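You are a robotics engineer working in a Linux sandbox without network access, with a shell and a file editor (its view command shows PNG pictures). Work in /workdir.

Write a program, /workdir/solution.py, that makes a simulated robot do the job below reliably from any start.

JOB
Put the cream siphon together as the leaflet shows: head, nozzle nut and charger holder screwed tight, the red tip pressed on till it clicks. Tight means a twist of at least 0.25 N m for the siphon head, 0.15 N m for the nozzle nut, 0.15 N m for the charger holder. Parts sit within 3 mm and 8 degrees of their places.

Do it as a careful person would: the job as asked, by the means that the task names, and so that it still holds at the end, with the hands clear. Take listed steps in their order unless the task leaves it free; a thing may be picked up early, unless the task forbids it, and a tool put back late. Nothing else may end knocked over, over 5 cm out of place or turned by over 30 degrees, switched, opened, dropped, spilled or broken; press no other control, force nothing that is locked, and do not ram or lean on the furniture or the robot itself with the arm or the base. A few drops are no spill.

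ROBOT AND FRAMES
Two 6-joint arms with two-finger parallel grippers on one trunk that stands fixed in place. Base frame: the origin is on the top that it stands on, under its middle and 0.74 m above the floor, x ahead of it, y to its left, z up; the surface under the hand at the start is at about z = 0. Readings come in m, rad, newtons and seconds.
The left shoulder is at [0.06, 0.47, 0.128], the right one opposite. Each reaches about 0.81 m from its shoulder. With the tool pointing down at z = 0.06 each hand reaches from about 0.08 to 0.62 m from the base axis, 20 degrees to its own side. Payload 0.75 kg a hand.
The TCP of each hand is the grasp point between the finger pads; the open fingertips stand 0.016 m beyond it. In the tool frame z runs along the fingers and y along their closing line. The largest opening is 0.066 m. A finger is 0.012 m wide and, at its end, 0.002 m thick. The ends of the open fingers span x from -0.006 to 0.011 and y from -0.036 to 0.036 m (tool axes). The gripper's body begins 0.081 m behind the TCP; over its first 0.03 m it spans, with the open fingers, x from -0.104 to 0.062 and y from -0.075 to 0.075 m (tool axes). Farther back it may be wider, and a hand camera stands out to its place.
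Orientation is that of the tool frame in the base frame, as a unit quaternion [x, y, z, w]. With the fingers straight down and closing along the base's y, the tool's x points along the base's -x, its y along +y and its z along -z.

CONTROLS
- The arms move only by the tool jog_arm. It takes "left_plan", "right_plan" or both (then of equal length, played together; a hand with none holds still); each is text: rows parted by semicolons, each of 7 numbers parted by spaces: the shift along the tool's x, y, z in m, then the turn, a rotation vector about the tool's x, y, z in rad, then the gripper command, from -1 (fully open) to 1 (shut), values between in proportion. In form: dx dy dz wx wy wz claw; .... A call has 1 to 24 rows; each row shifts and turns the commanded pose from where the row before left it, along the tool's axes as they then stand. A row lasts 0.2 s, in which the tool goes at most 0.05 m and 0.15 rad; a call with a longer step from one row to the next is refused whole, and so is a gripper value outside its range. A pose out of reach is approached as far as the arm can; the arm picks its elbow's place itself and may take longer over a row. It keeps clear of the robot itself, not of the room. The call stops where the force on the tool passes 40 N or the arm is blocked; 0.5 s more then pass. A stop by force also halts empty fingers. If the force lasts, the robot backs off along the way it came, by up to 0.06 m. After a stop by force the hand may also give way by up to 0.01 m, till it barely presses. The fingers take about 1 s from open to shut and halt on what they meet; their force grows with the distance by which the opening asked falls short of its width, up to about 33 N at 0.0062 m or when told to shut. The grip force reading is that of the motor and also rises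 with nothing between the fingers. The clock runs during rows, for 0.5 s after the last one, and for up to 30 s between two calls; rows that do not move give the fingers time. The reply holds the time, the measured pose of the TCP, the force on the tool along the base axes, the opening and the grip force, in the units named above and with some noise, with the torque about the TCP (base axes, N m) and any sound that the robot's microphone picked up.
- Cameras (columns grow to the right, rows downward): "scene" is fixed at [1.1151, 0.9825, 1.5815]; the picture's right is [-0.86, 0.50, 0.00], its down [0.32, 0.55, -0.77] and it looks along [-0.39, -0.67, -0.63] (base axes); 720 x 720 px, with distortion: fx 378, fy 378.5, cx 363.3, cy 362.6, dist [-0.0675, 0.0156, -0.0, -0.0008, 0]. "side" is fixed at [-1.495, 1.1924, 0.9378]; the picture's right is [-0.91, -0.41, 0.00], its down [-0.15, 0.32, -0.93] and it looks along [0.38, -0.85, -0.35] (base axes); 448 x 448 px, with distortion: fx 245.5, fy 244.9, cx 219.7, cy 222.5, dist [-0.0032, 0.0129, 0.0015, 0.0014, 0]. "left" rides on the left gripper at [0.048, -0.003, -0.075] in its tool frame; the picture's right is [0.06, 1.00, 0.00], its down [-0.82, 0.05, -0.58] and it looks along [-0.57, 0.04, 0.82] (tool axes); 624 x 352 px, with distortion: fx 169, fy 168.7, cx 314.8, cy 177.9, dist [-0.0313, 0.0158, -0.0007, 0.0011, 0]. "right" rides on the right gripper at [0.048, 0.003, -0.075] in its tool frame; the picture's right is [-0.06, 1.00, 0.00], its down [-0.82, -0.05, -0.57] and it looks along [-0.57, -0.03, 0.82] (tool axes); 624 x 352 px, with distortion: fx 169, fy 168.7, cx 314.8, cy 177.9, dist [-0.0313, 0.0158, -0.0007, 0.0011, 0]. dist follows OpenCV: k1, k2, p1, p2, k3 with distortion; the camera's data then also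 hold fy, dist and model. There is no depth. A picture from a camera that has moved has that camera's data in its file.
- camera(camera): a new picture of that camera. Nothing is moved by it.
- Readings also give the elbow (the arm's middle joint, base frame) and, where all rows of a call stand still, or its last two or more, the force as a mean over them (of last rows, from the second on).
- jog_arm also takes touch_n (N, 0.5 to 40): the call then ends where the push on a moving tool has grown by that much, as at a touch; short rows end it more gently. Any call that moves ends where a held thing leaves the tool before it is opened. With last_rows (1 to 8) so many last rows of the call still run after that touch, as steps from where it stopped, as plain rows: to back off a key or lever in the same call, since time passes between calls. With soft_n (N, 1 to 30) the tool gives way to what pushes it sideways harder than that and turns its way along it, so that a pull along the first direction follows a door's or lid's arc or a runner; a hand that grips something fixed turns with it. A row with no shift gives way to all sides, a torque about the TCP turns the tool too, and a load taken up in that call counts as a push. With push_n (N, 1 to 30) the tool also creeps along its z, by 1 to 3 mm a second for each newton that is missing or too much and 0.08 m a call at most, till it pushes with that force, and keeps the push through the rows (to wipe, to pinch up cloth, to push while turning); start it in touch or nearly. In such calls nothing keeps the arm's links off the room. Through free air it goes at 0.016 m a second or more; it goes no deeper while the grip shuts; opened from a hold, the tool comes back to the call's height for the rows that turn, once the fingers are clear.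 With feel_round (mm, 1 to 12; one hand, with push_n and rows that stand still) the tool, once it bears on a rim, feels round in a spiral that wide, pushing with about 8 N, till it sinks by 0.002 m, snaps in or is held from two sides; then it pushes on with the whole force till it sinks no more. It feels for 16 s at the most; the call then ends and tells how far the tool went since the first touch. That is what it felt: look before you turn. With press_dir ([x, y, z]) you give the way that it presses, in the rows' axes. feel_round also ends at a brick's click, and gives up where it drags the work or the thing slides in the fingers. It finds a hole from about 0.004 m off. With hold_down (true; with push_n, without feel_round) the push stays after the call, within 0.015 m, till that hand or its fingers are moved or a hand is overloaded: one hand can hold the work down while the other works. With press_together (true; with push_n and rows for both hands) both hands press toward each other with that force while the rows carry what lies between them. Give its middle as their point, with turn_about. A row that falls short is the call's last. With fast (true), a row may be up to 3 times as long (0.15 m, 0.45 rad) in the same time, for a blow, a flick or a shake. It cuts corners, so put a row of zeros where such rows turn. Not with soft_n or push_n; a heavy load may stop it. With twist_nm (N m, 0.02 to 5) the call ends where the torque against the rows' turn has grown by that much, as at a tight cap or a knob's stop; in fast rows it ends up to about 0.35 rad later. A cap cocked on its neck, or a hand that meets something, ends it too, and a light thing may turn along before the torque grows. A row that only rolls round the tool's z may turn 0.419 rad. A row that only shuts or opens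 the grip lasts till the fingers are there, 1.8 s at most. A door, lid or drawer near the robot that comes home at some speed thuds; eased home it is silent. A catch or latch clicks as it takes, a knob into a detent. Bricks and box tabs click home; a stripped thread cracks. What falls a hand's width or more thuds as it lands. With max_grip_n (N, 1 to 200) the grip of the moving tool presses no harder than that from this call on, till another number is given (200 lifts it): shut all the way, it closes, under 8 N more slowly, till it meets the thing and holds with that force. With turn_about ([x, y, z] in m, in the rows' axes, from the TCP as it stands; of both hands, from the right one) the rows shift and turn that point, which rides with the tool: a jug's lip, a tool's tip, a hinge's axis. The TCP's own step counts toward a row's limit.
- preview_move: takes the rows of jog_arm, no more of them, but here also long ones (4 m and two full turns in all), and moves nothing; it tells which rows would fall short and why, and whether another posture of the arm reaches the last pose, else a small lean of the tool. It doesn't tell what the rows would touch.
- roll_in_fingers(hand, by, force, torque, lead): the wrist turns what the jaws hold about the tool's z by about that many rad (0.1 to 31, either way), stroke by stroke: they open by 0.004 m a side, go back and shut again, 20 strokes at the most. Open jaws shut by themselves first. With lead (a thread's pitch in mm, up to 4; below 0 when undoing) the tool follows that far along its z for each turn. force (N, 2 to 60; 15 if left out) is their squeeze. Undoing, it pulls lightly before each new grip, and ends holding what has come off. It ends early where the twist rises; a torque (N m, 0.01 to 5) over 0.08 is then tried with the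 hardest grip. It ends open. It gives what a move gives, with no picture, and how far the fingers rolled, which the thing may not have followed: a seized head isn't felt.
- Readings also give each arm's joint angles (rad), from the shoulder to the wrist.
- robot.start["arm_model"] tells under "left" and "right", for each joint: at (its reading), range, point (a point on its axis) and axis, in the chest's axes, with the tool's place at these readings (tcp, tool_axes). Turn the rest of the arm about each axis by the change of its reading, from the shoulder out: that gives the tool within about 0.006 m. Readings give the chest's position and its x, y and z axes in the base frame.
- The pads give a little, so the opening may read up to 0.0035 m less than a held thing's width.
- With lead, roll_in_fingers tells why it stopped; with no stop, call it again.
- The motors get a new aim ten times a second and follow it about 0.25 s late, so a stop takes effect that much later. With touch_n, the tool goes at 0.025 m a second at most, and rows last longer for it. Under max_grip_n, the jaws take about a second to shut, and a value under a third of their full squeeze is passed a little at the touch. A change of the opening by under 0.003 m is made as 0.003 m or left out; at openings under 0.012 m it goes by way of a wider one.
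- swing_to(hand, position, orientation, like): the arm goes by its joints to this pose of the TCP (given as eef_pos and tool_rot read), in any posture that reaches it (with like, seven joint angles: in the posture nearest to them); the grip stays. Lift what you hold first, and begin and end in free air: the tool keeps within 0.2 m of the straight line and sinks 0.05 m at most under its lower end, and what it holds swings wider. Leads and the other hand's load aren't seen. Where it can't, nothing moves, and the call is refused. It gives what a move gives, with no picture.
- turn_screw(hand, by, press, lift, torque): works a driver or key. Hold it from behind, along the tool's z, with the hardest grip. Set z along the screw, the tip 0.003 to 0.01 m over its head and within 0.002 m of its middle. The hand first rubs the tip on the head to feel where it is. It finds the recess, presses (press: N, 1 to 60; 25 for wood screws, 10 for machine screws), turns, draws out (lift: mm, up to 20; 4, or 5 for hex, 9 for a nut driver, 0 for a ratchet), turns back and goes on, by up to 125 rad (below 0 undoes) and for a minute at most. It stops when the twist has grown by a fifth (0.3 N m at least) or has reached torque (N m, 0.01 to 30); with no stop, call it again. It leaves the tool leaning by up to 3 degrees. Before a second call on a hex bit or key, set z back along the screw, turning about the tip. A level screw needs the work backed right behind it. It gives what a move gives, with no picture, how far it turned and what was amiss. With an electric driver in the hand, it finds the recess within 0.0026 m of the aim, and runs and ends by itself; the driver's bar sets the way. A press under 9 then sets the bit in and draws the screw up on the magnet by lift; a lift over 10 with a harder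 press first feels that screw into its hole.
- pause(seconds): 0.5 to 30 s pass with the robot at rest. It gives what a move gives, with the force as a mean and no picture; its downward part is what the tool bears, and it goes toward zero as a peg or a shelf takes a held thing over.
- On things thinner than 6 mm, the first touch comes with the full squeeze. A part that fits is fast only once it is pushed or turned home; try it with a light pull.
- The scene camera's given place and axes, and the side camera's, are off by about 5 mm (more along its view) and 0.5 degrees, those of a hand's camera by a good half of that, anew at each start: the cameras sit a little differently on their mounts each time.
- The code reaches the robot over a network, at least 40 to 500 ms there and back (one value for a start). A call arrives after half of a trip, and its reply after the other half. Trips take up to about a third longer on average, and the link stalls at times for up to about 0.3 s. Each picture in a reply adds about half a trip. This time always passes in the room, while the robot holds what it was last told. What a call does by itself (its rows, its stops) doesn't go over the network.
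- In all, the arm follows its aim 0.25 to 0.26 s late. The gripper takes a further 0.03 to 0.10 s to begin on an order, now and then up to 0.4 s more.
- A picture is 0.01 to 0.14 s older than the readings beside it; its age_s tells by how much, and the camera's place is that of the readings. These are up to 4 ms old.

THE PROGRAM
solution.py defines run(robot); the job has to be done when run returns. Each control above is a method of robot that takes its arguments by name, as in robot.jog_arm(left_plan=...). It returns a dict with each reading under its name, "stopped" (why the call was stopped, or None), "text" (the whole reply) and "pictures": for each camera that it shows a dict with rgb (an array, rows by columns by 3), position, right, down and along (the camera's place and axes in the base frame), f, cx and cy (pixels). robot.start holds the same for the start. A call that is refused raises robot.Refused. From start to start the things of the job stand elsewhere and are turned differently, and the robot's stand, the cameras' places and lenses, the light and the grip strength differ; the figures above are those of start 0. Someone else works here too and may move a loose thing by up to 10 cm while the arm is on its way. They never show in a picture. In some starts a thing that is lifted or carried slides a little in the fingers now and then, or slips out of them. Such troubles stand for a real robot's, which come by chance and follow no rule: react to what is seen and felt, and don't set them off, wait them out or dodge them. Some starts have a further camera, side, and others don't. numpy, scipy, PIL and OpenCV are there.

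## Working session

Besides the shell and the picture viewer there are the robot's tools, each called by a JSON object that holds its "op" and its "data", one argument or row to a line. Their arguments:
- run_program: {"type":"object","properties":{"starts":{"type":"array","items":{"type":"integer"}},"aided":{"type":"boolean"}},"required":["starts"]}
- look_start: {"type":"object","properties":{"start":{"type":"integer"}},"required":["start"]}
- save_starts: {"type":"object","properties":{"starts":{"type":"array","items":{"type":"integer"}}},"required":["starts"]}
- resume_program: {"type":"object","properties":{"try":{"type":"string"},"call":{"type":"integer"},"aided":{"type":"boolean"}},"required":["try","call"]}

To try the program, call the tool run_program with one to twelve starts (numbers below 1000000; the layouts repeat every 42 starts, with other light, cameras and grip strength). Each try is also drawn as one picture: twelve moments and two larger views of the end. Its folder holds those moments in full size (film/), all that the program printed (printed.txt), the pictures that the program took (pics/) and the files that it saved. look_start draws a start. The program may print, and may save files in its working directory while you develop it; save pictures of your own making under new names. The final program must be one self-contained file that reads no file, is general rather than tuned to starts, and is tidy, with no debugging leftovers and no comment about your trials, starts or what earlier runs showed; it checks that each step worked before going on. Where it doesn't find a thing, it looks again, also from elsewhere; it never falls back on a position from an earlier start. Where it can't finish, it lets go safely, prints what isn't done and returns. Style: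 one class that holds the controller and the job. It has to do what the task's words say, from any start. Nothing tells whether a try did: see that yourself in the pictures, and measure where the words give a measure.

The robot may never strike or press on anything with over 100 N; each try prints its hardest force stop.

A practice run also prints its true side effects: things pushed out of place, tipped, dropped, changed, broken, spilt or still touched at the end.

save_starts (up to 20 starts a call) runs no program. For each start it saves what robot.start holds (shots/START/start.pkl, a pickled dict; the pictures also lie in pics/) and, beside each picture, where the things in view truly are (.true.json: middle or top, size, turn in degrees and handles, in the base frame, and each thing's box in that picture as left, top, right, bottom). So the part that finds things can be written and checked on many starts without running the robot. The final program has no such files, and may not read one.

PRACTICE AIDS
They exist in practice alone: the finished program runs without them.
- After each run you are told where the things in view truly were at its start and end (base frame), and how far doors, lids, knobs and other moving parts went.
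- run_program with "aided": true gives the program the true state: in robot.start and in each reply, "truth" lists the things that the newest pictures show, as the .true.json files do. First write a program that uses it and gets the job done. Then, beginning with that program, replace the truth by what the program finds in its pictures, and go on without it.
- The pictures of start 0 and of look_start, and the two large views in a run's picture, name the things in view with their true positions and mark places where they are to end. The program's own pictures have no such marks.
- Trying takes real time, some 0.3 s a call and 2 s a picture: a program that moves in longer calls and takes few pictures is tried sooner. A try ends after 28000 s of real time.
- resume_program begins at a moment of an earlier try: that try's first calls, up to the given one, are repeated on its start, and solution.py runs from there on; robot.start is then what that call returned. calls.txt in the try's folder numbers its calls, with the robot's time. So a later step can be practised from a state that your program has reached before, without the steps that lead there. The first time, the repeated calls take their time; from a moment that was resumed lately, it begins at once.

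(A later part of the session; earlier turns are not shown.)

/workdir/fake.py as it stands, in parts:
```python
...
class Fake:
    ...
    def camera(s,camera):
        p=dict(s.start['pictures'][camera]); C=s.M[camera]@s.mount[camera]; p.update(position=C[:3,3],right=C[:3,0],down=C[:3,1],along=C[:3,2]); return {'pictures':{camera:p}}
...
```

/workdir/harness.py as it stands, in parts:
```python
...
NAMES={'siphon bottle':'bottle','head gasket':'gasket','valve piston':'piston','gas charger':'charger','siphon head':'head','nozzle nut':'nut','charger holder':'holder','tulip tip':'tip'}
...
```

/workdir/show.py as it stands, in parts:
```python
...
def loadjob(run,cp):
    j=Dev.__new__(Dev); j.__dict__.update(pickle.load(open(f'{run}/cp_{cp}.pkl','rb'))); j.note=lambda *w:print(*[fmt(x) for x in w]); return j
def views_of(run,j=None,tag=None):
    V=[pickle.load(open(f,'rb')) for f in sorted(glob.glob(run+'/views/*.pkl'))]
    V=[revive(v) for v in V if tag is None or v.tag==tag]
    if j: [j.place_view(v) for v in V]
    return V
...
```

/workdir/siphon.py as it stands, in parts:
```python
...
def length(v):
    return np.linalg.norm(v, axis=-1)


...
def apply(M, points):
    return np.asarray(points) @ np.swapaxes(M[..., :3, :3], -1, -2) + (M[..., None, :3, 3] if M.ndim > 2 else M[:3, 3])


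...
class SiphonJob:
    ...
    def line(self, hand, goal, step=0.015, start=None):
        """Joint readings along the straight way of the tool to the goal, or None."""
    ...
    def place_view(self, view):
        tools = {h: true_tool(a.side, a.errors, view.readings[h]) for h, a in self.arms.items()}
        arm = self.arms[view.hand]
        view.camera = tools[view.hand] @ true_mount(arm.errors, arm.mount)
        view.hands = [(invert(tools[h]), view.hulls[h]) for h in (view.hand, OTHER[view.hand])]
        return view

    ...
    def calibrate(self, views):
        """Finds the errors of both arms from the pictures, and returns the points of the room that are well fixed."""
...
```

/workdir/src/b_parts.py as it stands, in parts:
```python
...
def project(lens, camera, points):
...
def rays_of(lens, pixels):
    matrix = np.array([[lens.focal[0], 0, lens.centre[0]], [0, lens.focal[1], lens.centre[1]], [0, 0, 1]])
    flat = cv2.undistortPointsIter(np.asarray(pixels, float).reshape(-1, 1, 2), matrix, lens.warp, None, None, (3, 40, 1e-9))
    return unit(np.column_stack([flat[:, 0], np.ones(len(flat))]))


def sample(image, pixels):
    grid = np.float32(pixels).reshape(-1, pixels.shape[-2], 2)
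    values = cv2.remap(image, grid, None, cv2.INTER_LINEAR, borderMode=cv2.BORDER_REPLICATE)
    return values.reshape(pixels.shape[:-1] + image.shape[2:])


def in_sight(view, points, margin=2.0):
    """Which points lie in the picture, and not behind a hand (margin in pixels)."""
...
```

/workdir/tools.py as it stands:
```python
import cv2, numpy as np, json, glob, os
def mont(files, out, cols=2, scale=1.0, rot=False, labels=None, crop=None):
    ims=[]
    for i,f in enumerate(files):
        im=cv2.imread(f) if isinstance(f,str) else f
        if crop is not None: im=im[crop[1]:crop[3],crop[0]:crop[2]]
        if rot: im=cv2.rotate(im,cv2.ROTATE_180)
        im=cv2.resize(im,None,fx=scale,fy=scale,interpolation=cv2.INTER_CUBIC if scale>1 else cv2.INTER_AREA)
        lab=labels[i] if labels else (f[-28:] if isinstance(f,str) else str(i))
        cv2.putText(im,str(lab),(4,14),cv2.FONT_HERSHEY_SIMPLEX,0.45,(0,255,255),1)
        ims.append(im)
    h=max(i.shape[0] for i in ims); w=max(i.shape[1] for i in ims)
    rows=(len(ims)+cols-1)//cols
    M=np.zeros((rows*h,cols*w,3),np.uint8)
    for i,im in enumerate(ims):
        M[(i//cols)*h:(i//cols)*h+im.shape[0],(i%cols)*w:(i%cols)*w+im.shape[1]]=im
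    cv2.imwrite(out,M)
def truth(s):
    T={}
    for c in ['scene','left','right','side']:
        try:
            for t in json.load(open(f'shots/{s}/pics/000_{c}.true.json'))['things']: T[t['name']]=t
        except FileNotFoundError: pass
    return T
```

{"op": "run_program", "data": {
  "starts": [4,5,6,7,8,9,10,11,12,13,14,15],
  "aided": true
}}

```text
start 4: the program ran to its end; ended at 76 s after 47 calls; force stops 0; side effects: none; picture: runs/017_start4/film.png
truly, at the start (base frame, m): siphon bottle middle [0.264, -0.083, 0.08], turned -105.0 degrees; head gasket middle [0.411, 0.073, 0.016], turned -110.0 degrees; valve piston middle [0.163, 0.11, 0.023], turned 175.0 degrees; gas charger middle [0.225, -0.244, 0.042], turned 28.0 degrees; siphon head middle [0.346, 0.156, 0.033], turned -116.0 degrees; nozzle nut middle [0.128, -0.176, 0.022], turned -85.0 degrees; charger holder middle [0.386, -0.066, 0.024], turned -80.0 degrees; tulip tip middle [0.039, -0.175, 0.009], turned -36.0 degrees; siphon parts board middle [0.261, -0.024, 0.014], turned -101.0 degrees; siphon leaflet middle [0.526, -0.076, 0.133], turned -101.0 degrees; green staff t-shirt middle [0.406, 0.41, 0.04], its own corners (two of the hem, then the upper outer ends) [[0.449, 0.292, 0.002], [0.292, 0.448, 0.002], [0.294, 0.43, 0.019], [0.458, 0.402, 0.001]], the middle of its top edge [0.345, 0.478, 0.011], 14% lying open
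truly, at the end (base frame, m): siphon bottle middle [0.264, -0.083, 0.08], turned -105.0 degrees; head gasket middle [0.411, 0.073, 0.016], turned -110.0 degrees; valve piston middle [0.163, 0.11, 0.023], turned 175.0 degrees; gas charger middle [0.225, -0.244, 0.042], turned 28.0 degrees; siphon head middle [0.346, 0.156, 0.033], turned -116.0 degrees; nozzle nut middle [0.128, -0.176, 0.022], turned -85.0 degrees; charger holder middle [0.386, -0.066, 0.024], turned -80.0 degrees; tulip tip middle [0.039, -0.175, 0.009], turned -36.0 degrees; green staff t-shirt middle [0.406, 0.41, 0.04], its own corners (two of the hem, then the upper outer ends) [[0.449, 0.292, 0.002], [0.292, 0.448, 0.002], [0.294, 0.43, 0.019], [0.458, 0.402, 0.001]], the middle of its top edge [0.345, 0.478, 0.011], 14% lying open

start 5: the program ran to its end; ended at 84 s after 47 calls; force stops 0; side effects: none; picture: runs/017_start5/film.png
truly, at the start (base frame, m): siphon bottle middle [0.322, -0.179, 0.08], turned 72.0 degrees; head gasket middle [0.337, 0.184, 0.016], turned -83.0 degrees; valve piston middle [0.282, 0.288, 0.023], turned -54.0 degrees; gas charger middle [0.356, -0.039, 0.042], turned 110.0 degrees; siphon head middle [0.179, 0.053, 0.033], turned -70.0 degrees; nozzle nut middle [0.29, -0.096, 0.022], turned -86.0 degrees; charger holder middle [0.487, -0.003, 0.013], turned 5.0 degrees; tulip tip middle [0.157, -0.12, 0.009], turned -36.0 degrees; siphon parts board middle [0.317, 0.062, 0.014], turned -83.0 degrees; siphon leaflet middle [0.587, 0.092, 0.133], turned -85.0 degrees
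truly, at the end (base frame, m): siphon bottle middle [0.322, -0.179, 0.08], turned 72.0 degrees; head gasket middle [0.337, 0.184, 0.016], turned -83.0 degrees; valve piston middle [0.282, 0.288, 0.023], turned -54.0 degrees; gas charger middle [0.356, -0.039, 0.042], turned 110.0 degrees; siphon head middle [0.179, 0.053, 0.033], turned -70.0 degrees; nozzle nut middle [0.29, -0.096, 0.022], turned -86.0 degrees; charger holder middle [0.487, -0.003, 0.013], turned 5.0 degrees; tulip tip middle [0.157, -0.12, 0.009], turned -36.0 degrees; green staff t-shirt middle [0.336, 0.525, 0.04], its own corners (two of the hem, then the upper outer ends) [[0.41, 0.424, 0.002], [0.216, 0.53, 0.002], [0.223, 0.513, 0.019], [0.388, 0.532, 0.001]], the middle of its top edge [0.258, 0.573, 0.011], 14% lying open

start 6: the program ran to its end; ended at 87 s after 47 calls; force stops 0; side effects: none; picture: runs/017_start6/film.png
truly, at the start (base frame, m): siphon bottle middle [0.366, -0.108, 0.08], turned -79.0 degrees; head gasket middle [0.15, -0.071, 0.011], turned -53.0 degrees; valve piston middle [0.293, 0.08, 0.023], turned -20.0 degrees; gas charger middle [0.437, -0.252, 0.042], turned 85.0 degrees; siphon head middle [0.216, 0.219, 0.031], turned -6.0 degrees; nozzle nut middle [0.255, -0.273, 0.021], turned 87.0 degrees; charger holder middle [0.338, -0.202, 0.023], turned 15.0 degrees; tulip tip middle [0.249, -0.127, 0.019], turned -106.0 degrees; siphon parts board middle [0.304, -0.043, 0.014], turned -91.0 degrees; siphon leaflet middle [0.567, -0.082, 0.133], turned -91.0 degrees; green staff t-shirt middle [0.371, 0.41, 0.04], its own corners (two of the hem, then the upper outer ends) [[0.434, 0.301, 0.002], [0.252, 0.427, 0.002], [0.257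, 0.41, 0.019], [0.424, 0.411, 0.001]], the middle of its top edge [0.299, 0.466, 0.011], 14% lying open
truly, at the end (base frame, m): siphon bottle middle [0.366, -0.108, 0.08], turned -79.0 degrees; head gasket middle [0.15, -0.071, 0.011], turned -53.0 degrees; valve piston middle [0.293, 0.08, 0.023], turned -20.0 degrees; gas charger middle [0.437, -0.252, 0.042], turned 85.0 degrees; siphon head middle [0.216, 0.219, 0.031], turned -6.0 degrees; nozzle nut middle [0.255, -0.273, 0.021], turned 87.0 degrees; charger holder middle [0.338, -0.202, 0.023], turned 15.0 degrees; tulip tip middle [0.249, -0.127, 0.019], turned -106.0 degrees; green staff t-shirt middle [0.371, 0.41, 0.04], its own corners (two of the hem, then the upper outer ends) [[0.434, 0.301, 0.002], [0.252, 0.427, 0.002], [0.257, 0.41, 0.019], [0.424, 0.411, 0.001]], the middle of its top edge [0.299, 0.466, 0.011], 14% lying open

start 7: the program ran to its end; ended at 93 s after 47 calls; force stops 0; side effects: none; picture: runs/017_start7/film.png
truly, at the start (base frame, m): siphon bottle middle [0.325, -0.011, 0.08], turned 134.0 degrees; head gasket middle [0.159, 0.133, 0.016], turned 60.0 degrees; valve piston middle [0.196, 0.258, 0.013], turned 55.0 degrees; gas charger middle [0.297, -0.122, 0.042], turned 64.0 degrees; siphon head middle [0.323, 0.18, 0.033], turned 44.0 degrees; nozzle nut middle [0.196, -0.081, 0.022], turned -99.0 degrees; charger holder middle [0.425, -0.23, 0.024], turned 52.0 degrees; tulip tip middle [0.214, 0.02, 0.019], turned 70.0 degrees; siphon parts board middle [0.299, -0.019, 0.014], turned -87.0 degrees; siphon leaflet middle [0.558, 0.012, 0.133], turned -87.0 degrees; green staff t-shirt middle [0.324, 0.453, 0.04], its own corners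 (two of the hem, then the upper outer ends) [[0.394, 0.349, 0.002], [0.204, 0.462, 0.002], [0.21, 0.446, 0.019], [0.376, 0.458, 0.001]], the middle of its top edge [0.248, 0.505, 0.011], 14% lying open
truly, at the end (base frame, m): siphon bottle middle [0.325, -0.011, 0.08], turned 134.0 degrees; head gasket middle [0.159, 0.133, 0.016], turned 60.0 degrees; valve piston middle [0.196, 0.258, 0.013], turned 55.0 degrees; gas charger middle [0.297, -0.122, 0.042], turned 64.0 degrees; siphon head middle [0.323, 0.18, 0.033], turned 44.0 degrees; nozzle nut middle [0.196, -0.081, 0.022], turned -99.0 degrees; charger holder middle [0.425, -0.23, 0.024], turned 52.0 degrees; tulip tip middle [0.214, 0.02, 0.019], turned 70.0 degrees; green staff t-shirt middle [0.324, 0.453, 0.04], its own corners (two of the hem, then the upper outer ends) [[0.394, 0.349, 0.002], [0.204, 0.462, 0.002], [0.21, 0.446, 0.019], [0.376, 0.458, 0.001]], the middle of its top edge [0.248, 0.505, 0.011], 14% lying open
truly, parts that move: label printer cover turns from 0 (shut) to 100 (open) degrees: -0 at the start, -0 to -0 on the way, -0 at the end

start 8: the program ran to its end; ended at 76 s after 47 calls; force stops 0; side effects: none; picture: runs/017_start8/film.png
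truly, at the start (base frame, m): siphon bottle middle [0.414, 0.038, 0.08], turned -13.0 degrees; head gasket middle [0.344, 0.263, 0.016], turned 142.0 degrees; valve piston middle [0.2, 0.025, 0.013], turned 140.0 degrees; gas charger middle [0.418, 0.169, 0.042], turned -98.0 degrees; siphon head middle [0.301, -0.053, 0.033], turned -106.0 degrees; nozzle nut middle [0.318, 0.167, 0.021], turned -24.0 degrees; charger holder middle [0.369, -0.134, 0.023], turned -66.0 degrees; tulip tip middle [0.206, -0.03, 0.013], turned -127.0 degrees; siphon parts board middle [0.347, 0.072, 0.014], turned -83.0 degrees; siphon leaflet middle [0.611, 0.087, 0.133], turned -86.0 degrees
truly, at the end (base frame, m): siphon bottle middle [0.414, 0.038, 0.08], turned -13.0 degrees; head gasket middle [0.344, 0.263, 0.016], turned 142.0 degrees; valve piston middle [0.2, 0.025, 0.013], turned 140.0 degrees; gas charger middle [0.418, 0.169, 0.042], turned -98.0 degrees; siphon head middle [0.301, -0.053, 0.033], turned -106.0 degrees; nozzle nut middle [0.318, 0.167, 0.021], turned -24.0 degrees; charger holder middle [0.369, -0.134, 0.023], turned -66.0 degrees; tulip tip middle [0.206, -0.03, 0.013], turned -127.0 degrees; green staff t-shirt middle [0.351, 0.529, 0.04], its own corners (two of the hem, then the upper outer ends) [[0.429, 0.43, 0.002], [0.231, 0.53, 0.002], [0.239, 0.514, 0.019], [0.404, 0.537, 0.001]], the middle of its top edge [0.272, 0.575, 0.011], 14% lying open

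start 9: the program ran to its end; ended at 79 s after 47 calls; force stops 0; side effects: none; picture: runs/017_start9/film.png
truly, at the start (base frame, m): siphon bottle middle [0.308, 0.035, 0.08], turned -103.0 degrees; head gasket middle [0.16, 0.297, 0.011], turned -54.0 degrees; valve piston middle [0.282, 0.153, 0.023], turned 138.0 degrees; gas charger middle [0.33, -0.042, 0.042], turned 90.0 degrees; siphon head middle [0.396, 0.17, 0.033], turned 19.0 degrees; nozzle nut middle [0.238, -0.257, 0.011], turned 101.0 degrees; charger holder middle [0.372, -0.234, 0.013], turned -76.0 degrees; tulip tip middle [0.224, -0.052, 0.019], turned -39.0 degrees; siphon parts board middle [0.308, 0.038, 0.014], turned -88.0 degrees; siphon leaflet middle [0.571, 0.152, 0.133], turned -85.0 degrees; green staff t-shirt middle [0.353, 0.493, 0.04], its own corners (two of the hem, then the upper outer ends) [[0.421, 0.388, 0.002], [0.233, 0.505, 0.002], [0.239, 0.488, 0.019], [0.406, 0.497, 0.001]], the middle of its top edge [0.278, 0.546, 0.011], 14% lying open
truly, at the end (base frame, m): siphon bottle middle [0.308, 0.035, 0.08], turned -103.0 degrees; head gasket middle [0.16, 0.297, 0.011], turned -54.0 degrees; valve piston middle [0.282, 0.153, 0.023], turned 138.0 degrees; siphon head middle [0.396, 0.17, 0.033], turned 19.0 degrees; nozzle nut middle [0.238, -0.257, 0.011], turned 101.0 degrees; charger holder middle [0.372, -0.234, 0.013], turned -76.0 degrees; tulip tip middle [0.224, -0.052, 0.019], turned -39.0 degrees; green staff t-shirt middle [0.353, 0.493, 0.04], its own corners (two of the hem, then the upper outer ends) [[0.421, 0.388, 0.002], [0.233, 0.505, 0.002], [0.239, 0.488, 0.019], [0.406, 0.497, 0.001]], the middle of its top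 edge [0.278, 0.546, 0.011], 14% lying open

start 10: the program ran to its end; ended at 86 s after 47 calls; force stops 0; side effects: none; picture: runs/017_start10/film.png
truly, at the start (base frame, m): siphon bottle middle [0.245, -0.088, 0.08], turned -81.0 degrees; head gasket middle [0.186, 0.14, 0.016], turned 90.0 degrees; valve piston middle [0.263, 0.107, 0.023], turned 167.0 degrees; gas charger middle [0.394, -0.05, 0.042], turned 82.0 degrees; siphon head middle [0.37, 0.131, 0.033], turned 0.0 degrees; nozzle nut middle [0.131, 0.108, 0.022], turned -105.0 degrees; charger holder middle [0.351, 0.018, 0.024], turned 151.0 degrees; tulip tip middle [0.179, -0.229, 0.019], turned 32.0 degrees; siphon leaflet middle [0.521, 0.01, 0.133], turned -91.0 degrees; siphon parts board middle [0.256, -0.032, 0.014], turned -91.0 degrees; green staff t-shirt middle [0.324, 0.387, 0.04], its own corners (two of the hem, then the upper outer ends) [[0.388, 0.279, 0.002], [0.205, 0.405, 0.002], [0.211, 0.388, 0.019], [0.377, 0.389, 0.001]], the middle of its top edge [0.252, 0.444, 0.011], 14% lying open; label roll middle [0.744, 0.242, 0.189], turned 89.0 degrees; coffee filter bag middle [0.74, 0.009, 0.168], turned 101.0 degrees
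truly, at the end (base frame, m): siphon bottle middle [0.245, -0.088, 0.08], turned -81.0 degrees; head gasket middle [0.186, 0.14, 0.016], turned 90.0 degrees; valve piston middle [0.263, 0.107, 0.023], turned 167.0 degrees; gas charger middle [0.394, -0.05, 0.042], turned 82.0 degrees; siphon head middle [0.37, 0.131, 0.033], turned 0.0 degrees; nozzle nut middle [0.131, 0.108, 0.022], turned -105.0 degrees; charger holder middle [0.351, 0.018, 0.024], turned 151.0 degrees; tulip tip middle [0.179, -0.229, 0.019], turned 32.0 degrees; green staff t-shirt middle [0.324, 0.387, 0.04], its own corners (two of the hem, then the upper outer ends) [[0.388, 0.279, 0.002], [0.205, 0.405, 0.002], [0.211, 0.388, 0.019], [0.377, 0.389, 0.001]], the middle of its top edge [0.252, 0.444, 0.011], 14% lying open
truly, parts that move: label printer cover turns from 0 (shut) to 100 (open) degrees: -0 at the start, -0 to -0 on the way, -0 at the end

start 11: the program ran to its end; ended at 98 s after 47 calls; force stops 0; side effects: none; picture: runs/017_start11/film.png
truly, at the start (base frame, m): siphon bottle middle [0.327, -0.126, 0.08], turned 72.0 degrees; head gasket middle [0.177, 0.212, 0.016], turned 10.0 degrees; valve piston middle [0.309, 0.118, 0.023], turned 176.0 degrees; gas charger middle [0.269, -0.208, 0.042], turned 19.0 degrees; siphon head middle [0.306, 0.178, 0.033], turned 170.0 degrees; nozzle nut middle [0.132, 0.136, 0.022], turned 29.0 degrees; charger holder middle [0.33, 0.016, 0.024], turned 118.0 degrees; tulip tip middle [0.205, 0.104, 0.019], turned -19.0 degrees; siphon leaflet middle [0.494, -0.034, 0.133], turned -101.0 degrees; siphon parts board middle [0.242, 0.015, 0.014], turned -101.0 degrees; green staff t-shirt middle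 [0.371, 0.451, 0.04], its own corners (two of the hem, then the upper outer ends) [[0.415, 0.333, 0.002], [0.256, 0.488, 0.002], [0.259, 0.47, 0.019], [0.423, 0.443, 0.001]], the middle of its top edge [0.309, 0.518, 0.011], 14% lying open; coffee filter bag middle [0.716, 0.007, 0.168], turned 91.0 degrees
truly, at the end (base frame, m): siphon bottle middle [0.327, -0.126, 0.08], turned 72.0 degrees; head gasket middle [0.177, 0.212, 0.016], turned 10.0 degrees; valve piston middle [0.309, 0.118, 0.023], turned 176.0 degrees; gas charger middle [0.269, -0.208, 0.042], turned 19.0 degrees; siphon head middle [0.306, 0.178, 0.033], turned 170.0 degrees; nozzle nut middle [0.132, 0.136, 0.022], turned 29.0 degrees; charger holder middle [0.33, 0.016, 0.024], turned 118.0 degrees; tulip tip middle [0.205, 0.104, 0.019], turned -19.0 degrees; green staff t-shirt middle [0.371, 0.451, 0.04], its own corners (two of the hem, then the upper outer ends) [[0.415, 0.333, 0.002], [0.256, 0.488, 0.002], [0.259, 0.47, 0.019], [0.423, 0.443, 0.001]], the middle of its top edge [0.309, 0.518, 0.011], 14% lying open

start 12: the program ran to its end; ended at 76 s after 47 calls; force stops 0; side effects: none; picture: runs/017_start12/film.png
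truly, at the start (base frame, m): siphon bottle middle [0.162, -0.247, 0.07], turned -166.0 degrees; head gasket middle [0.106, 0.0, 0.016], turned -20.0 degrees; valve piston middle [0.193, 0.11, 0.023], turned 19.0 degrees; gas charger middle [0.265, -0.003, 0.042], turned 55.0 degrees; siphon head middle [0.131, 0.295, 0.028], turned -74.0 degrees; nozzle nut middle [0.114, 0.071, 0.022], turned 149.0 degrees; charger holder middle [0.192, -0.061, 0.024], turned -55.0 degrees; tulip tip middle [0.251, 0.164, 0.019], turned 67.0 degrees; siphon parts board middle [0.233, 0.032, 0.014], turned -104.0 degrees; siphon leaflet middle [0.486, -0.044, 0.133], turned -103.0 degrees; coffee filter bag middle [0.71, -0.012, 0.168], turned 88.0 degrees
truly, at the end (base frame, m): siphon bottle middle [0.162, -0.247, 0.07], turned -166.0 degrees; head gasket middle [0.106, 0.0, 0.016], turned -20.0 degrees; valve piston middle [0.193, 0.11, 0.023], turned 19.0 degrees; gas charger middle [0.265, -0.003, 0.042], turned 55.0 degrees; siphon head middle [0.131, 0.295, 0.028], turned -74.0 degrees; nozzle nut middle [0.114, 0.071, 0.022], turned 149.0 degrees; charger holder middle [0.192, -0.061, 0.024], turned -55.0 degrees; tulip tip middle [0.251, 0.164, 0.019], turned 67.0 degrees; green staff t-shirt middle [0.384, 0.445, 0.04], its own corners (two of the hem, then the upper outer ends) [[0.423, 0.326, 0.002], [0.271, 0.487, 0.002], [0.273, 0.47, 0.019], [0.436, 0.435, 0.001]], the middle of its top edge [0.325, 0.516, 0.011], 14% lying open
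truly, parts that move: second seaming roll slides from 0 (shut) to 13 (open) mm: -0 at the start, -0 to -0 on the way, -0 at the end; seaming head turns from 0 (shut) to 360 (open) degrees: 0 at the start, 0 to 0 on the way, 0 at the end

start 13: the program ran to its end; ended at 78 s after 47 calls; force stops 0; side effects: none; picture: runs/017_start13/film.png
truly, at the start (base frame, m): siphon bottle middle [0.379, -0.142, 0.08], turned -94.0 degrees; head gasket middle [0.224, -0.145, 0.016], turned 35.0 degrees; valve piston middle [0.166, -0.241, 0.023], turned 131.0 degrees; gas charger middle [0.244, -0.37, 0.032], turned 26.0 degrees; siphon head middle [0.24, 0.181, 0.029], turned -157.0 degrees; nozzle nut middle [0.165, -0.155, 0.021], turned 89.0 degrees; charger holder middle [0.365, -0.065, 0.023], turned -53.0 degrees; tulip tip middle [0.132, -0.332, 0.018], turned -122.0 degrees; siphon parts board middle [0.274, -0.089, 0.014], turned -93.0 degrees; siphon leaflet middle [0.54, -0.121, 0.133], turned -92.0 degrees; green staff t-shirt middle [0.341, 0.365, 0.04], its own corners (two of the hem, then the upper outer ends) [[0.402, 0.255, 0.002], [0.223, 0.385, 0.002], [0.228, 0.368, 0.019], [0.394, 0.365, 0.001]], the middle of its top edge [0.271, 0.423, 0.011], 14% lying open
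truly, at the end (base frame, m): siphon bottle middle [0.379, -0.142, 0.08], turned -94.0 degrees; head gasket middle [0.224, -0.145, 0.016], turned 35.0 degrees; valve piston middle [0.166, -0.241, 0.023], turned 131.0 degrees; gas charger middle [0.244, -0.37, 0.032], turned 26.0 degrees; siphon head middle [0.24, 0.181, 0.029], turned -157.0 degrees; nozzle nut middle [0.165, -0.155, 0.021], turned 89.0 degrees; charger holder middle [0.365, -0.065, 0.023], turned -53.0 degrees; tulip tip middle [0.132, -0.332, 0.018], turned -122.0 degrees; green staff t-shirt middle [0.341, 0.365, 0.04], its own corners (two of the hem, then the upper outer ends) [[0.402, 0.255, 0.002], [0.223, 0.385, 0.002], [0.228, 0.368, 0.019], [0.394, 0.365, 0.001]], the middle of its top edge [0.271, 0.423, 0.011], 14% lying open; siphon parts board middle [0.274, -0.089, 0.014], turned -93.0 degrees

start 14: the program ran to its end; ended at 95 s after 47 calls; force stops 0; side effects: none; picture: runs/017_start14/film.png
truly, at the start (base frame, m): siphon bottle middle [0.323, -0.229, 0.07], turned 2.0 degrees; head gasket middle [0.174, 0.279, 0.016], turned 105.0 degrees; valve piston middle [0.246, 0.039, 0.023], turned -102.0 degrees; gas charger middle [0.406, 0.006, 0.042], turned 34.0 degrees; siphon head middle [0.291, 0.259, 0.033], turned -22.0 degrees; nozzle nut middle [0.201, 0.099, 0.021], turned 83.0 degrees; charger holder middle [0.452, -0.071, 0.023], turned 162.0 degrees; tulip tip middle [0.158, 0.102, 0.013], turned 152.0 degrees; siphon parts board middle [0.311, 0.052, 0.014], turned -88.0 degrees; siphon leaflet middle [0.586, 0.171, 0.133], turned -88.0 degrees
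truly, at the end (base frame, m): siphon bottle middle [0.323, -0.229, 0.07], turned 2.0 degrees; head gasket middle [0.174, 0.279, 0.016], turned 105.0 degrees; valve piston middle [0.246, 0.039, 0.023], turned -102.0 degrees; gas charger middle [0.406, 0.006, 0.042], turned 34.0 degrees; siphon head middle [0.291, 0.259, 0.033], turned -22.0 degrees; nozzle nut middle [0.201, 0.099, 0.021], turned 83.0 degrees; charger holder middle [0.452, -0.071, 0.023], turned 162.0 degrees; tulip tip middle [0.158, 0.102, 0.013], turned 152.0 degrees; green staff t-shirt middle [0.353, 0.536, 0.04], its own corners (two of the hem, then the upper outer ends) [[0.422, 0.431, 0.002], [0.233, 0.546, 0.002], [0.239, 0.529, 0.019], [0.405, 0.54, 0.001]], the middle of its top edge [0.277, 0.588, 0.011], 14% lying open

start 15: the program ran to its end; ended at 78 s after 47 calls; force stops 0; side effects: none; picture: runs/017_start15/film.png
truly, at the start (base frame, m): siphon bottle middle [0.224, -0.336, 0.07], turned 42.0 degrees; head gasket middle [0.2, 0.104, 0.016], turned -60.0 degrees; valve piston middle [0.126, -0.153, 0.023], turned 14.0 degrees; gas charger middle [0.278, 0.018, 0.042], turned -38.0 degrees; siphon head middle [0.418, 0.107, 0.033], turned 38.0 degrees; nozzle nut middle [0.178, -0.046, 0.022], turned -46.0 degrees; charger holder middle [0.363, -0.063, 0.024], turned 22.0 degrees; tulip tip middle [0.173, 0.034, 0.019], turned 104.0 degrees; green staff t-shirt middle [0.454, 0.366, 0.04], its own corners (two of the hem, then the upper outer ends) [[0.491, 0.246, 0.002], [0.341, 0.409, 0.002], [0.343, 0.391, 0.019], [0.505, 0.355, 0.001]], the middle of its top edge [0.396, 0.437, 0.011], 14% lying open
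truly, at the end (base frame, m): siphon bottle middle [0.224, -0.336, 0.07], turned 42.0 degrees; head gasket middle [0.2, 0.104, 0.016], turned -60.0 degrees; valve piston middle [0.126, -0.153, 0.023], turned 14.0 degrees; gas charger middle [0.278, 0.018, 0.042], turned -38.0 degrees; siphon head middle [0.418, 0.107, 0.033], turned 38.0 degrees; nozzle nut middle [0.178, -0.046, 0.022], turned -46.0 degrees; charger holder middle [0.363, -0.063, 0.024], turned 22.0 degrees; tulip tip middle [0.173, 0.034, 0.019], turned 104.0 degrees; green staff t-shirt middle [0.454, 0.366, 0.04], its own corners (two of the hem, then the upper outer ends) [[0.491, 0.246, 0.002], [0.341, 0.409, 0.002], [0.343, 0.391, 0.019], [0.505, 0.355, 0.001]], the middle of its top edge [0.396, 0.437, 0.011], 14% lying open
```

```bash
cd /workdir; tail -qn1 runs/017*/log.txt
```

```text
[47 86s cpu1] END wall 100.3
[47 98s cpu1] END wall 112.3
[47 76s cpu1] END wall 94.66
[47 78s cpu1] END wall 96.4
[47 94s cpu1] END wall 106.6
[47 78s cpu1] END wall 98.01
[47 76s cpu1] END wall 94.41
[47 84s cpu1] END wall 105
[47 87s cpu1] END wall 102.9
[47 92s cpu1] END wall 108.9
[47 76s cpu1] END wall 94.29
[47 79s cpu1] END wall 101.4
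```

```bash
cd /workdir; mkdir -p cal; cat > t14.py <<'E'
from show import *
import sys
for run in sys.argv[1:]:
    j=loadjob(run,'survey'); V=views_of(run,tag='survey'); n=run.split('start')[1]
    for a in j.arms.values(): a.errors=a.errors*0; a.strained=False
    [j.place_view(v) for v in V]; out=[]; j.note=lambda *w:out.append(w); t=time.process_time()
    j.points=j.calibrate(V); del j.note; j.run_dir=run
    p=j.points; f=p[(np.abs(p[:,2])<0.025)&(p[:,0]>0.05)&(p[:,0]<0.55)&(np.abs(p[:,1])<0.45)]
    print(n,'%.1fs'%(time.process_time()-t),out[-1][1],'%.2f'%out[-1][2],out[-1][3].min(),len(f),np.percentile(f[:,2],[10,50,90])*1000)
    pickle.dump(j.__dict__,open('cal/cp_%s.pkl'%n,'wb'))
E
(python t14.py runs/007_start[0-3] runs/017_start[4-7] & python t14.py runs/017_start[89] runs/017_start1? ; wait)
```

```text
8 6.4s 425 0.28 8.0 119 [ 0.2316  8.6935 20.1417]
9 8.1s 472 0.27 22.0 124 [ 2.9605 11.1847 21.1719]
10 8.1s 343 0.31 12.0 91 [ 2.1819 10.7294 21.0965]
11 6.3s 345 0.26 15.0 91 [-0.1901  9.6796 20.8452]
12 7.1s 434 0.28 14.0 93 [-1.4008  9.2605 19.602 ]
13 5.2s 290 0.25 9.0 92 [ 1.4902  9.663  19.5771]
14 5.0s 291 0.26 10.0 76 [ 0.8512 10.4899 20.4131]
15 9.4s 587 0.27 26.0 160 [-1.2091 10.6578 20.5296]
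0 7.1s 477 0.26 21.0 158 [-0.1179  9.8438 19.9427]
1 8.4s 485 0.26 18.0 125 [ 4.4354 12.7895 21.773 ]
2 8.3s 460 0.27 17.0 85 [ 3.0823 13.4541 22.2736]
3 9.2s 488 0.28 23.0 127 [ 0.3958  9.574  19.2772]
4 7.6s 423 0.26 16.0 106 [ 0.4932 10.0356 22.3433]
5 5.9s 438 0.27 10.0 122 [ 0.6152  9.2808 19.8096]
6 7.5s 406 0.26 17.0 113 [ 3.7892 10.9098 22.0475]
7 8.8s 462 0.27 21.0 109 [ 1.1842 11.8272 21.1916]
```

```bash
cd /workdir; cat >> show.py <<'E'
def cal(n):
    j=loadjob('cal',n); return j,views_of(j.run_dir,j,'survey')
E
cat > t15.py <<'E'
from show import *
import sys, warnings; warnings.simplefilter('ignore')
ims=[]
for n in sys.argv[1:]:
    j,V=cal(n); t=time.time()
    X,Y=np.meshgrid(np.arange(0.65,-0.05,-0.002),np.arange(0.55,-0.55,-0.002),indexing='ij')
    for v in V:
        g=np.dstack(np.meshgrid(np.arange(0,624,4),np.arange(0,352,4)))+1.5
        r=rays_of(v.lens,g); v.open=cv2.resize(np.float32(in_sight(v,apply(v.camera,2*r),4).reshape(g.shape[:2])),(624,352))
    for z in (0.01,0.021):
        P=np.dstack([X,Y,X*0+z]); C=[];W=[]
        for v in V:
            uv=project(v.lens,v.camera,P); ok=(sample(v.open,uv)>0.99)&(uv>2).all(-1)&(uv<v.lens.size-3).all(-1)
            c=sample(v.smooth,uv); c[~ok]=np.nan; C.append(c); W.append(ok)
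        M=np.nanmedian(C,0); ims.append(np.uint8(np.nan_to_num(M))[...,::-1].copy())
    ims.append(cv2.applyColorMap(np.uint8(np.sum(W,0)*255/22),cv2.COLORMAP_JET)); print(time.time()-t)
mont(ims,'v/a.png',cols=3)
E
python t15.py 4 6 12
```

```text
2.464275598526001
2.3264946937561035
2.3485629558563232
```

View /workdir/v/a.png

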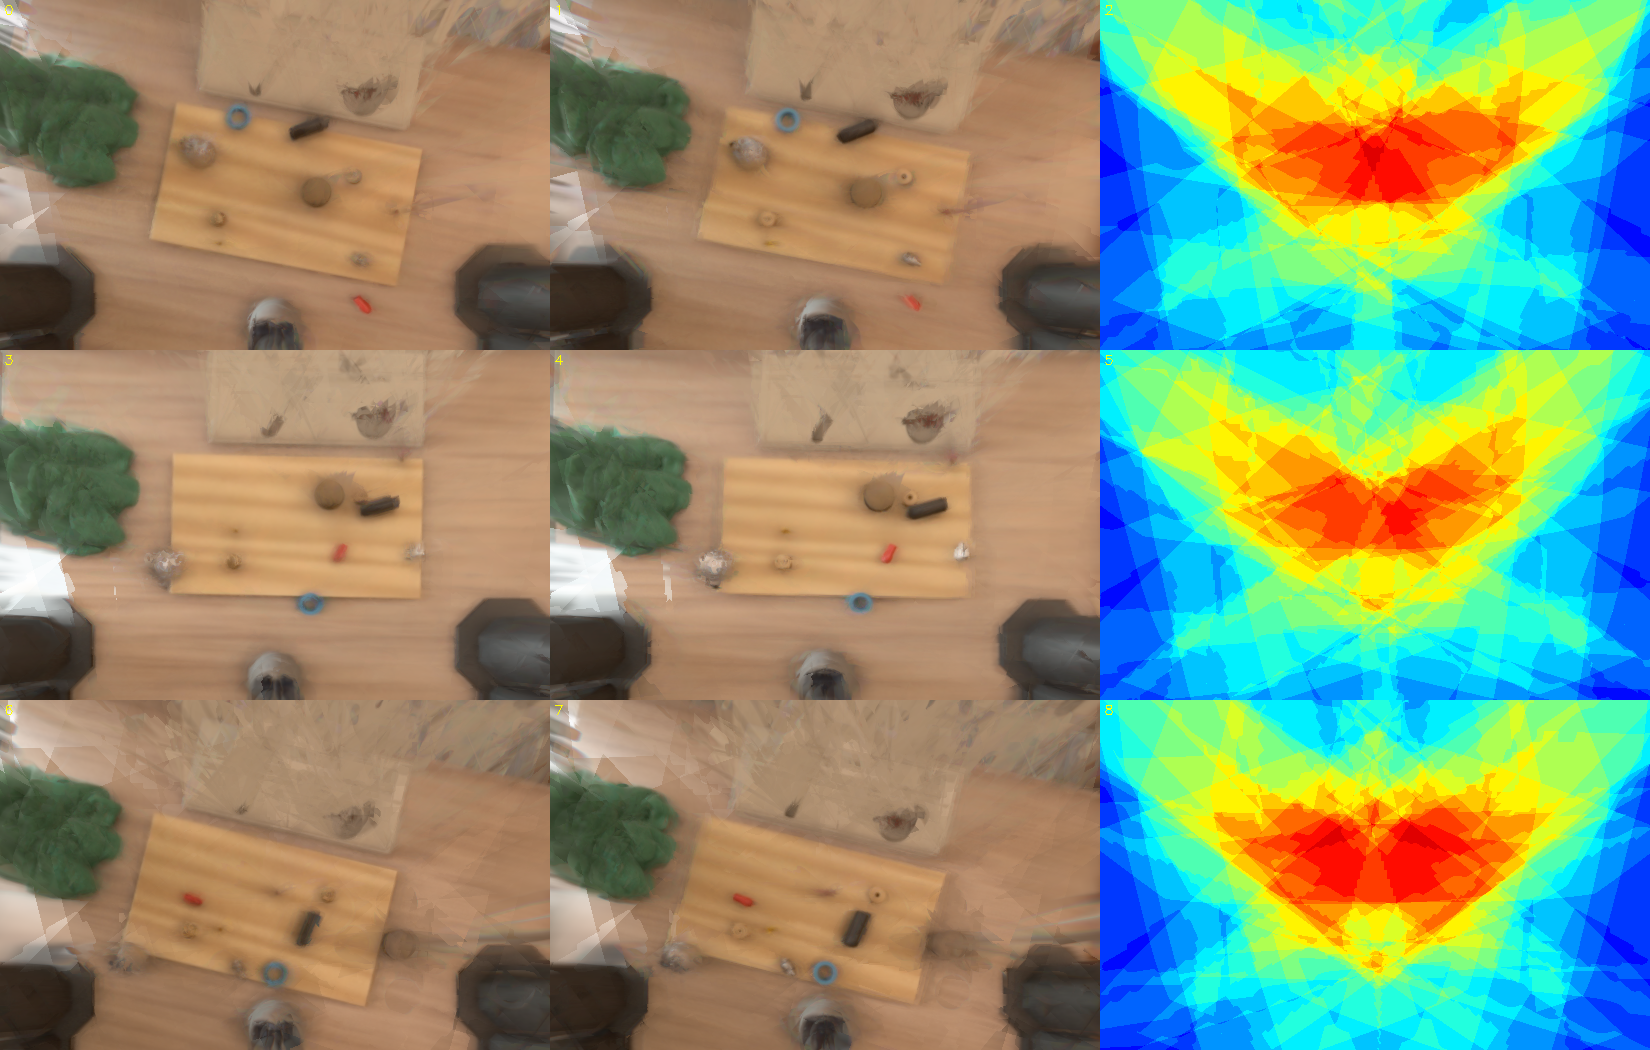

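```bash
cd /workdir; cat > t16.py <<'E'
from show import *
import sys, warnings; warnings.simplefilter('ignore')
rows=[]; S={}
for n in range(16):
    j,V=cal(n); T=V[-1].truth; row=[]
    for v in V:
        P=np.c_[np.random.uniform((0.1,-0.35),(0.45,0.3),(400,2)),np.zeros(400)]; P=P[in_sight(v,P)]
        v.wood=np.log(sample(v.smooth,project(v.lens,v.camera,P))+5)
    wood={h:np.median(np.vstack([v.wood for v in V if v.hand==h]),0) for h in SIDE}
    print(n,[np.exp(w).round() for w in wood.values()])
    for v in V: S.setdefault('wood',[]).extend((v.wood-wood[v.hand])[:20])
    for tn,name in NAMES.items():
        c=np.array(T[tn]['centre']); 
        if name=='piston': c=c+[0,0,0.008]
        if name=='charger': c=c+[0,0,0.008]
        if name=='gasket': c=c+[0.0195,0,0.004]
        U=[v for v in V if in_sight(v,c[None],4)[0]]; U.sort(key=lambda v:length(v.camera[:3,3]-c))
        for v in U[:8]: S.setdefault(name,[]).append(np.log(sample(v.smooth,project(v.lens,v.camera,c[None]))[0]+5)-wood[v.hand])
        if name in ('piston','charger','nut','head'):
          for v in (U*3)[:3]:
            u=project(v.lens,v.camera,c); h=0.045/length(v.camera[:3,3]-c)*169
            k=60/h; row.append(cv2.warpAffine(np.uint8(v.smooth[...,::-1]),np.array([[k,0,60-k*u[0]],[0,k,60-k*u[1]]]),(120,120),flags=cv2.INTER_CUBIC))
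    rows.append(np.hstack(row))
im=np.vstack(rows[:10])
G=np.full((700,1440,3),255,np.uint8)
col=dict(wood=(170,200,220),gasket=(255,0,0),piston=(0,200,220),tip=(0,0,255),holder=(0,0,0),charger=(255,0,255),nut=(0,160,0),head=(200,200,0),bottle=(128,128,128))
for k,s in S.items():
    for r,g,b in s:
        cv2.circle(G,(int(350+350*(r-g)),int(400-350*(g-b))),2,col[k],-1); cv2.circle(G,(int(1100+350*(r-b)),int(150-250*(r+g+b)/3)),2,col[k],-1)
for x in np.arange(-1,1.01,0.25): cv2.line(G,(int(350+350*x),395),(int(350+350*x),405),(0,0,0)); cv2.line(G,(345,int(400-350*x)),(355,int(400-350*x)),(0,0,0))
cv2.imwrite('v/a.png',np.vstack([im,G]))
E
python t16.py
```

```text
0 [array([208., 158., 112.], dtype=float32), array([193., 148., 106.], dtype=float32)]
1 [array([207., 155., 110.], dtype=float32), array([199., 155., 115.], dtype=float32)]
2 [array([178., 146., 104.], dtype=float32), array([210., 166., 121.], dtype=float32)]
3 [array([218., 164., 115.], dtype=float32), array([209., 160., 111.], dtype=float32)]
4 [array([183., 141.,  98.], dtype=float32), array([185., 139.,  98.], dtype=float32)]
5 [array([224., 174., 124.], dtype=float32), array([196., 157., 115.], dtype=float32)]
6 [array([204., 158., 114.], dtype=float32), array([204., 162., 119.], dtype=float32)]
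7 [array([219., 173., 125.], dtype=float32), array([234., 180., 128.], dtype=float32)]
8 [array([194., 153., 109.], dtype=float32), array([216., 170., 126.], dtype=float32)]
9 [array([198., 157., 117.], dtype=float32), array([201., 164., 122.], dtype=float32)]
10 [array([162., 125.,  88.], dtype=float32), array([196., 151., 110.], dtype=float32)]
11 [array([182., 141.,  99.], dtype=float32), array([191., 145., 103.], dtype=float32)]
12 [array([170., 129.,  89.], dtype=float32), array([195., 152., 111.], dtype=float32)]
13 [array([199., 151., 103.], dtype=float32), array([223., 163., 111.], dtype=float32)]
14 [array([200., 158., 117.], dtype=float32), array([204., 162., 122.], dtype=float32)]
15 [array([215., 169., 118.], dtype=float32), array([229., 179., 126.], dtype=float32)]
```

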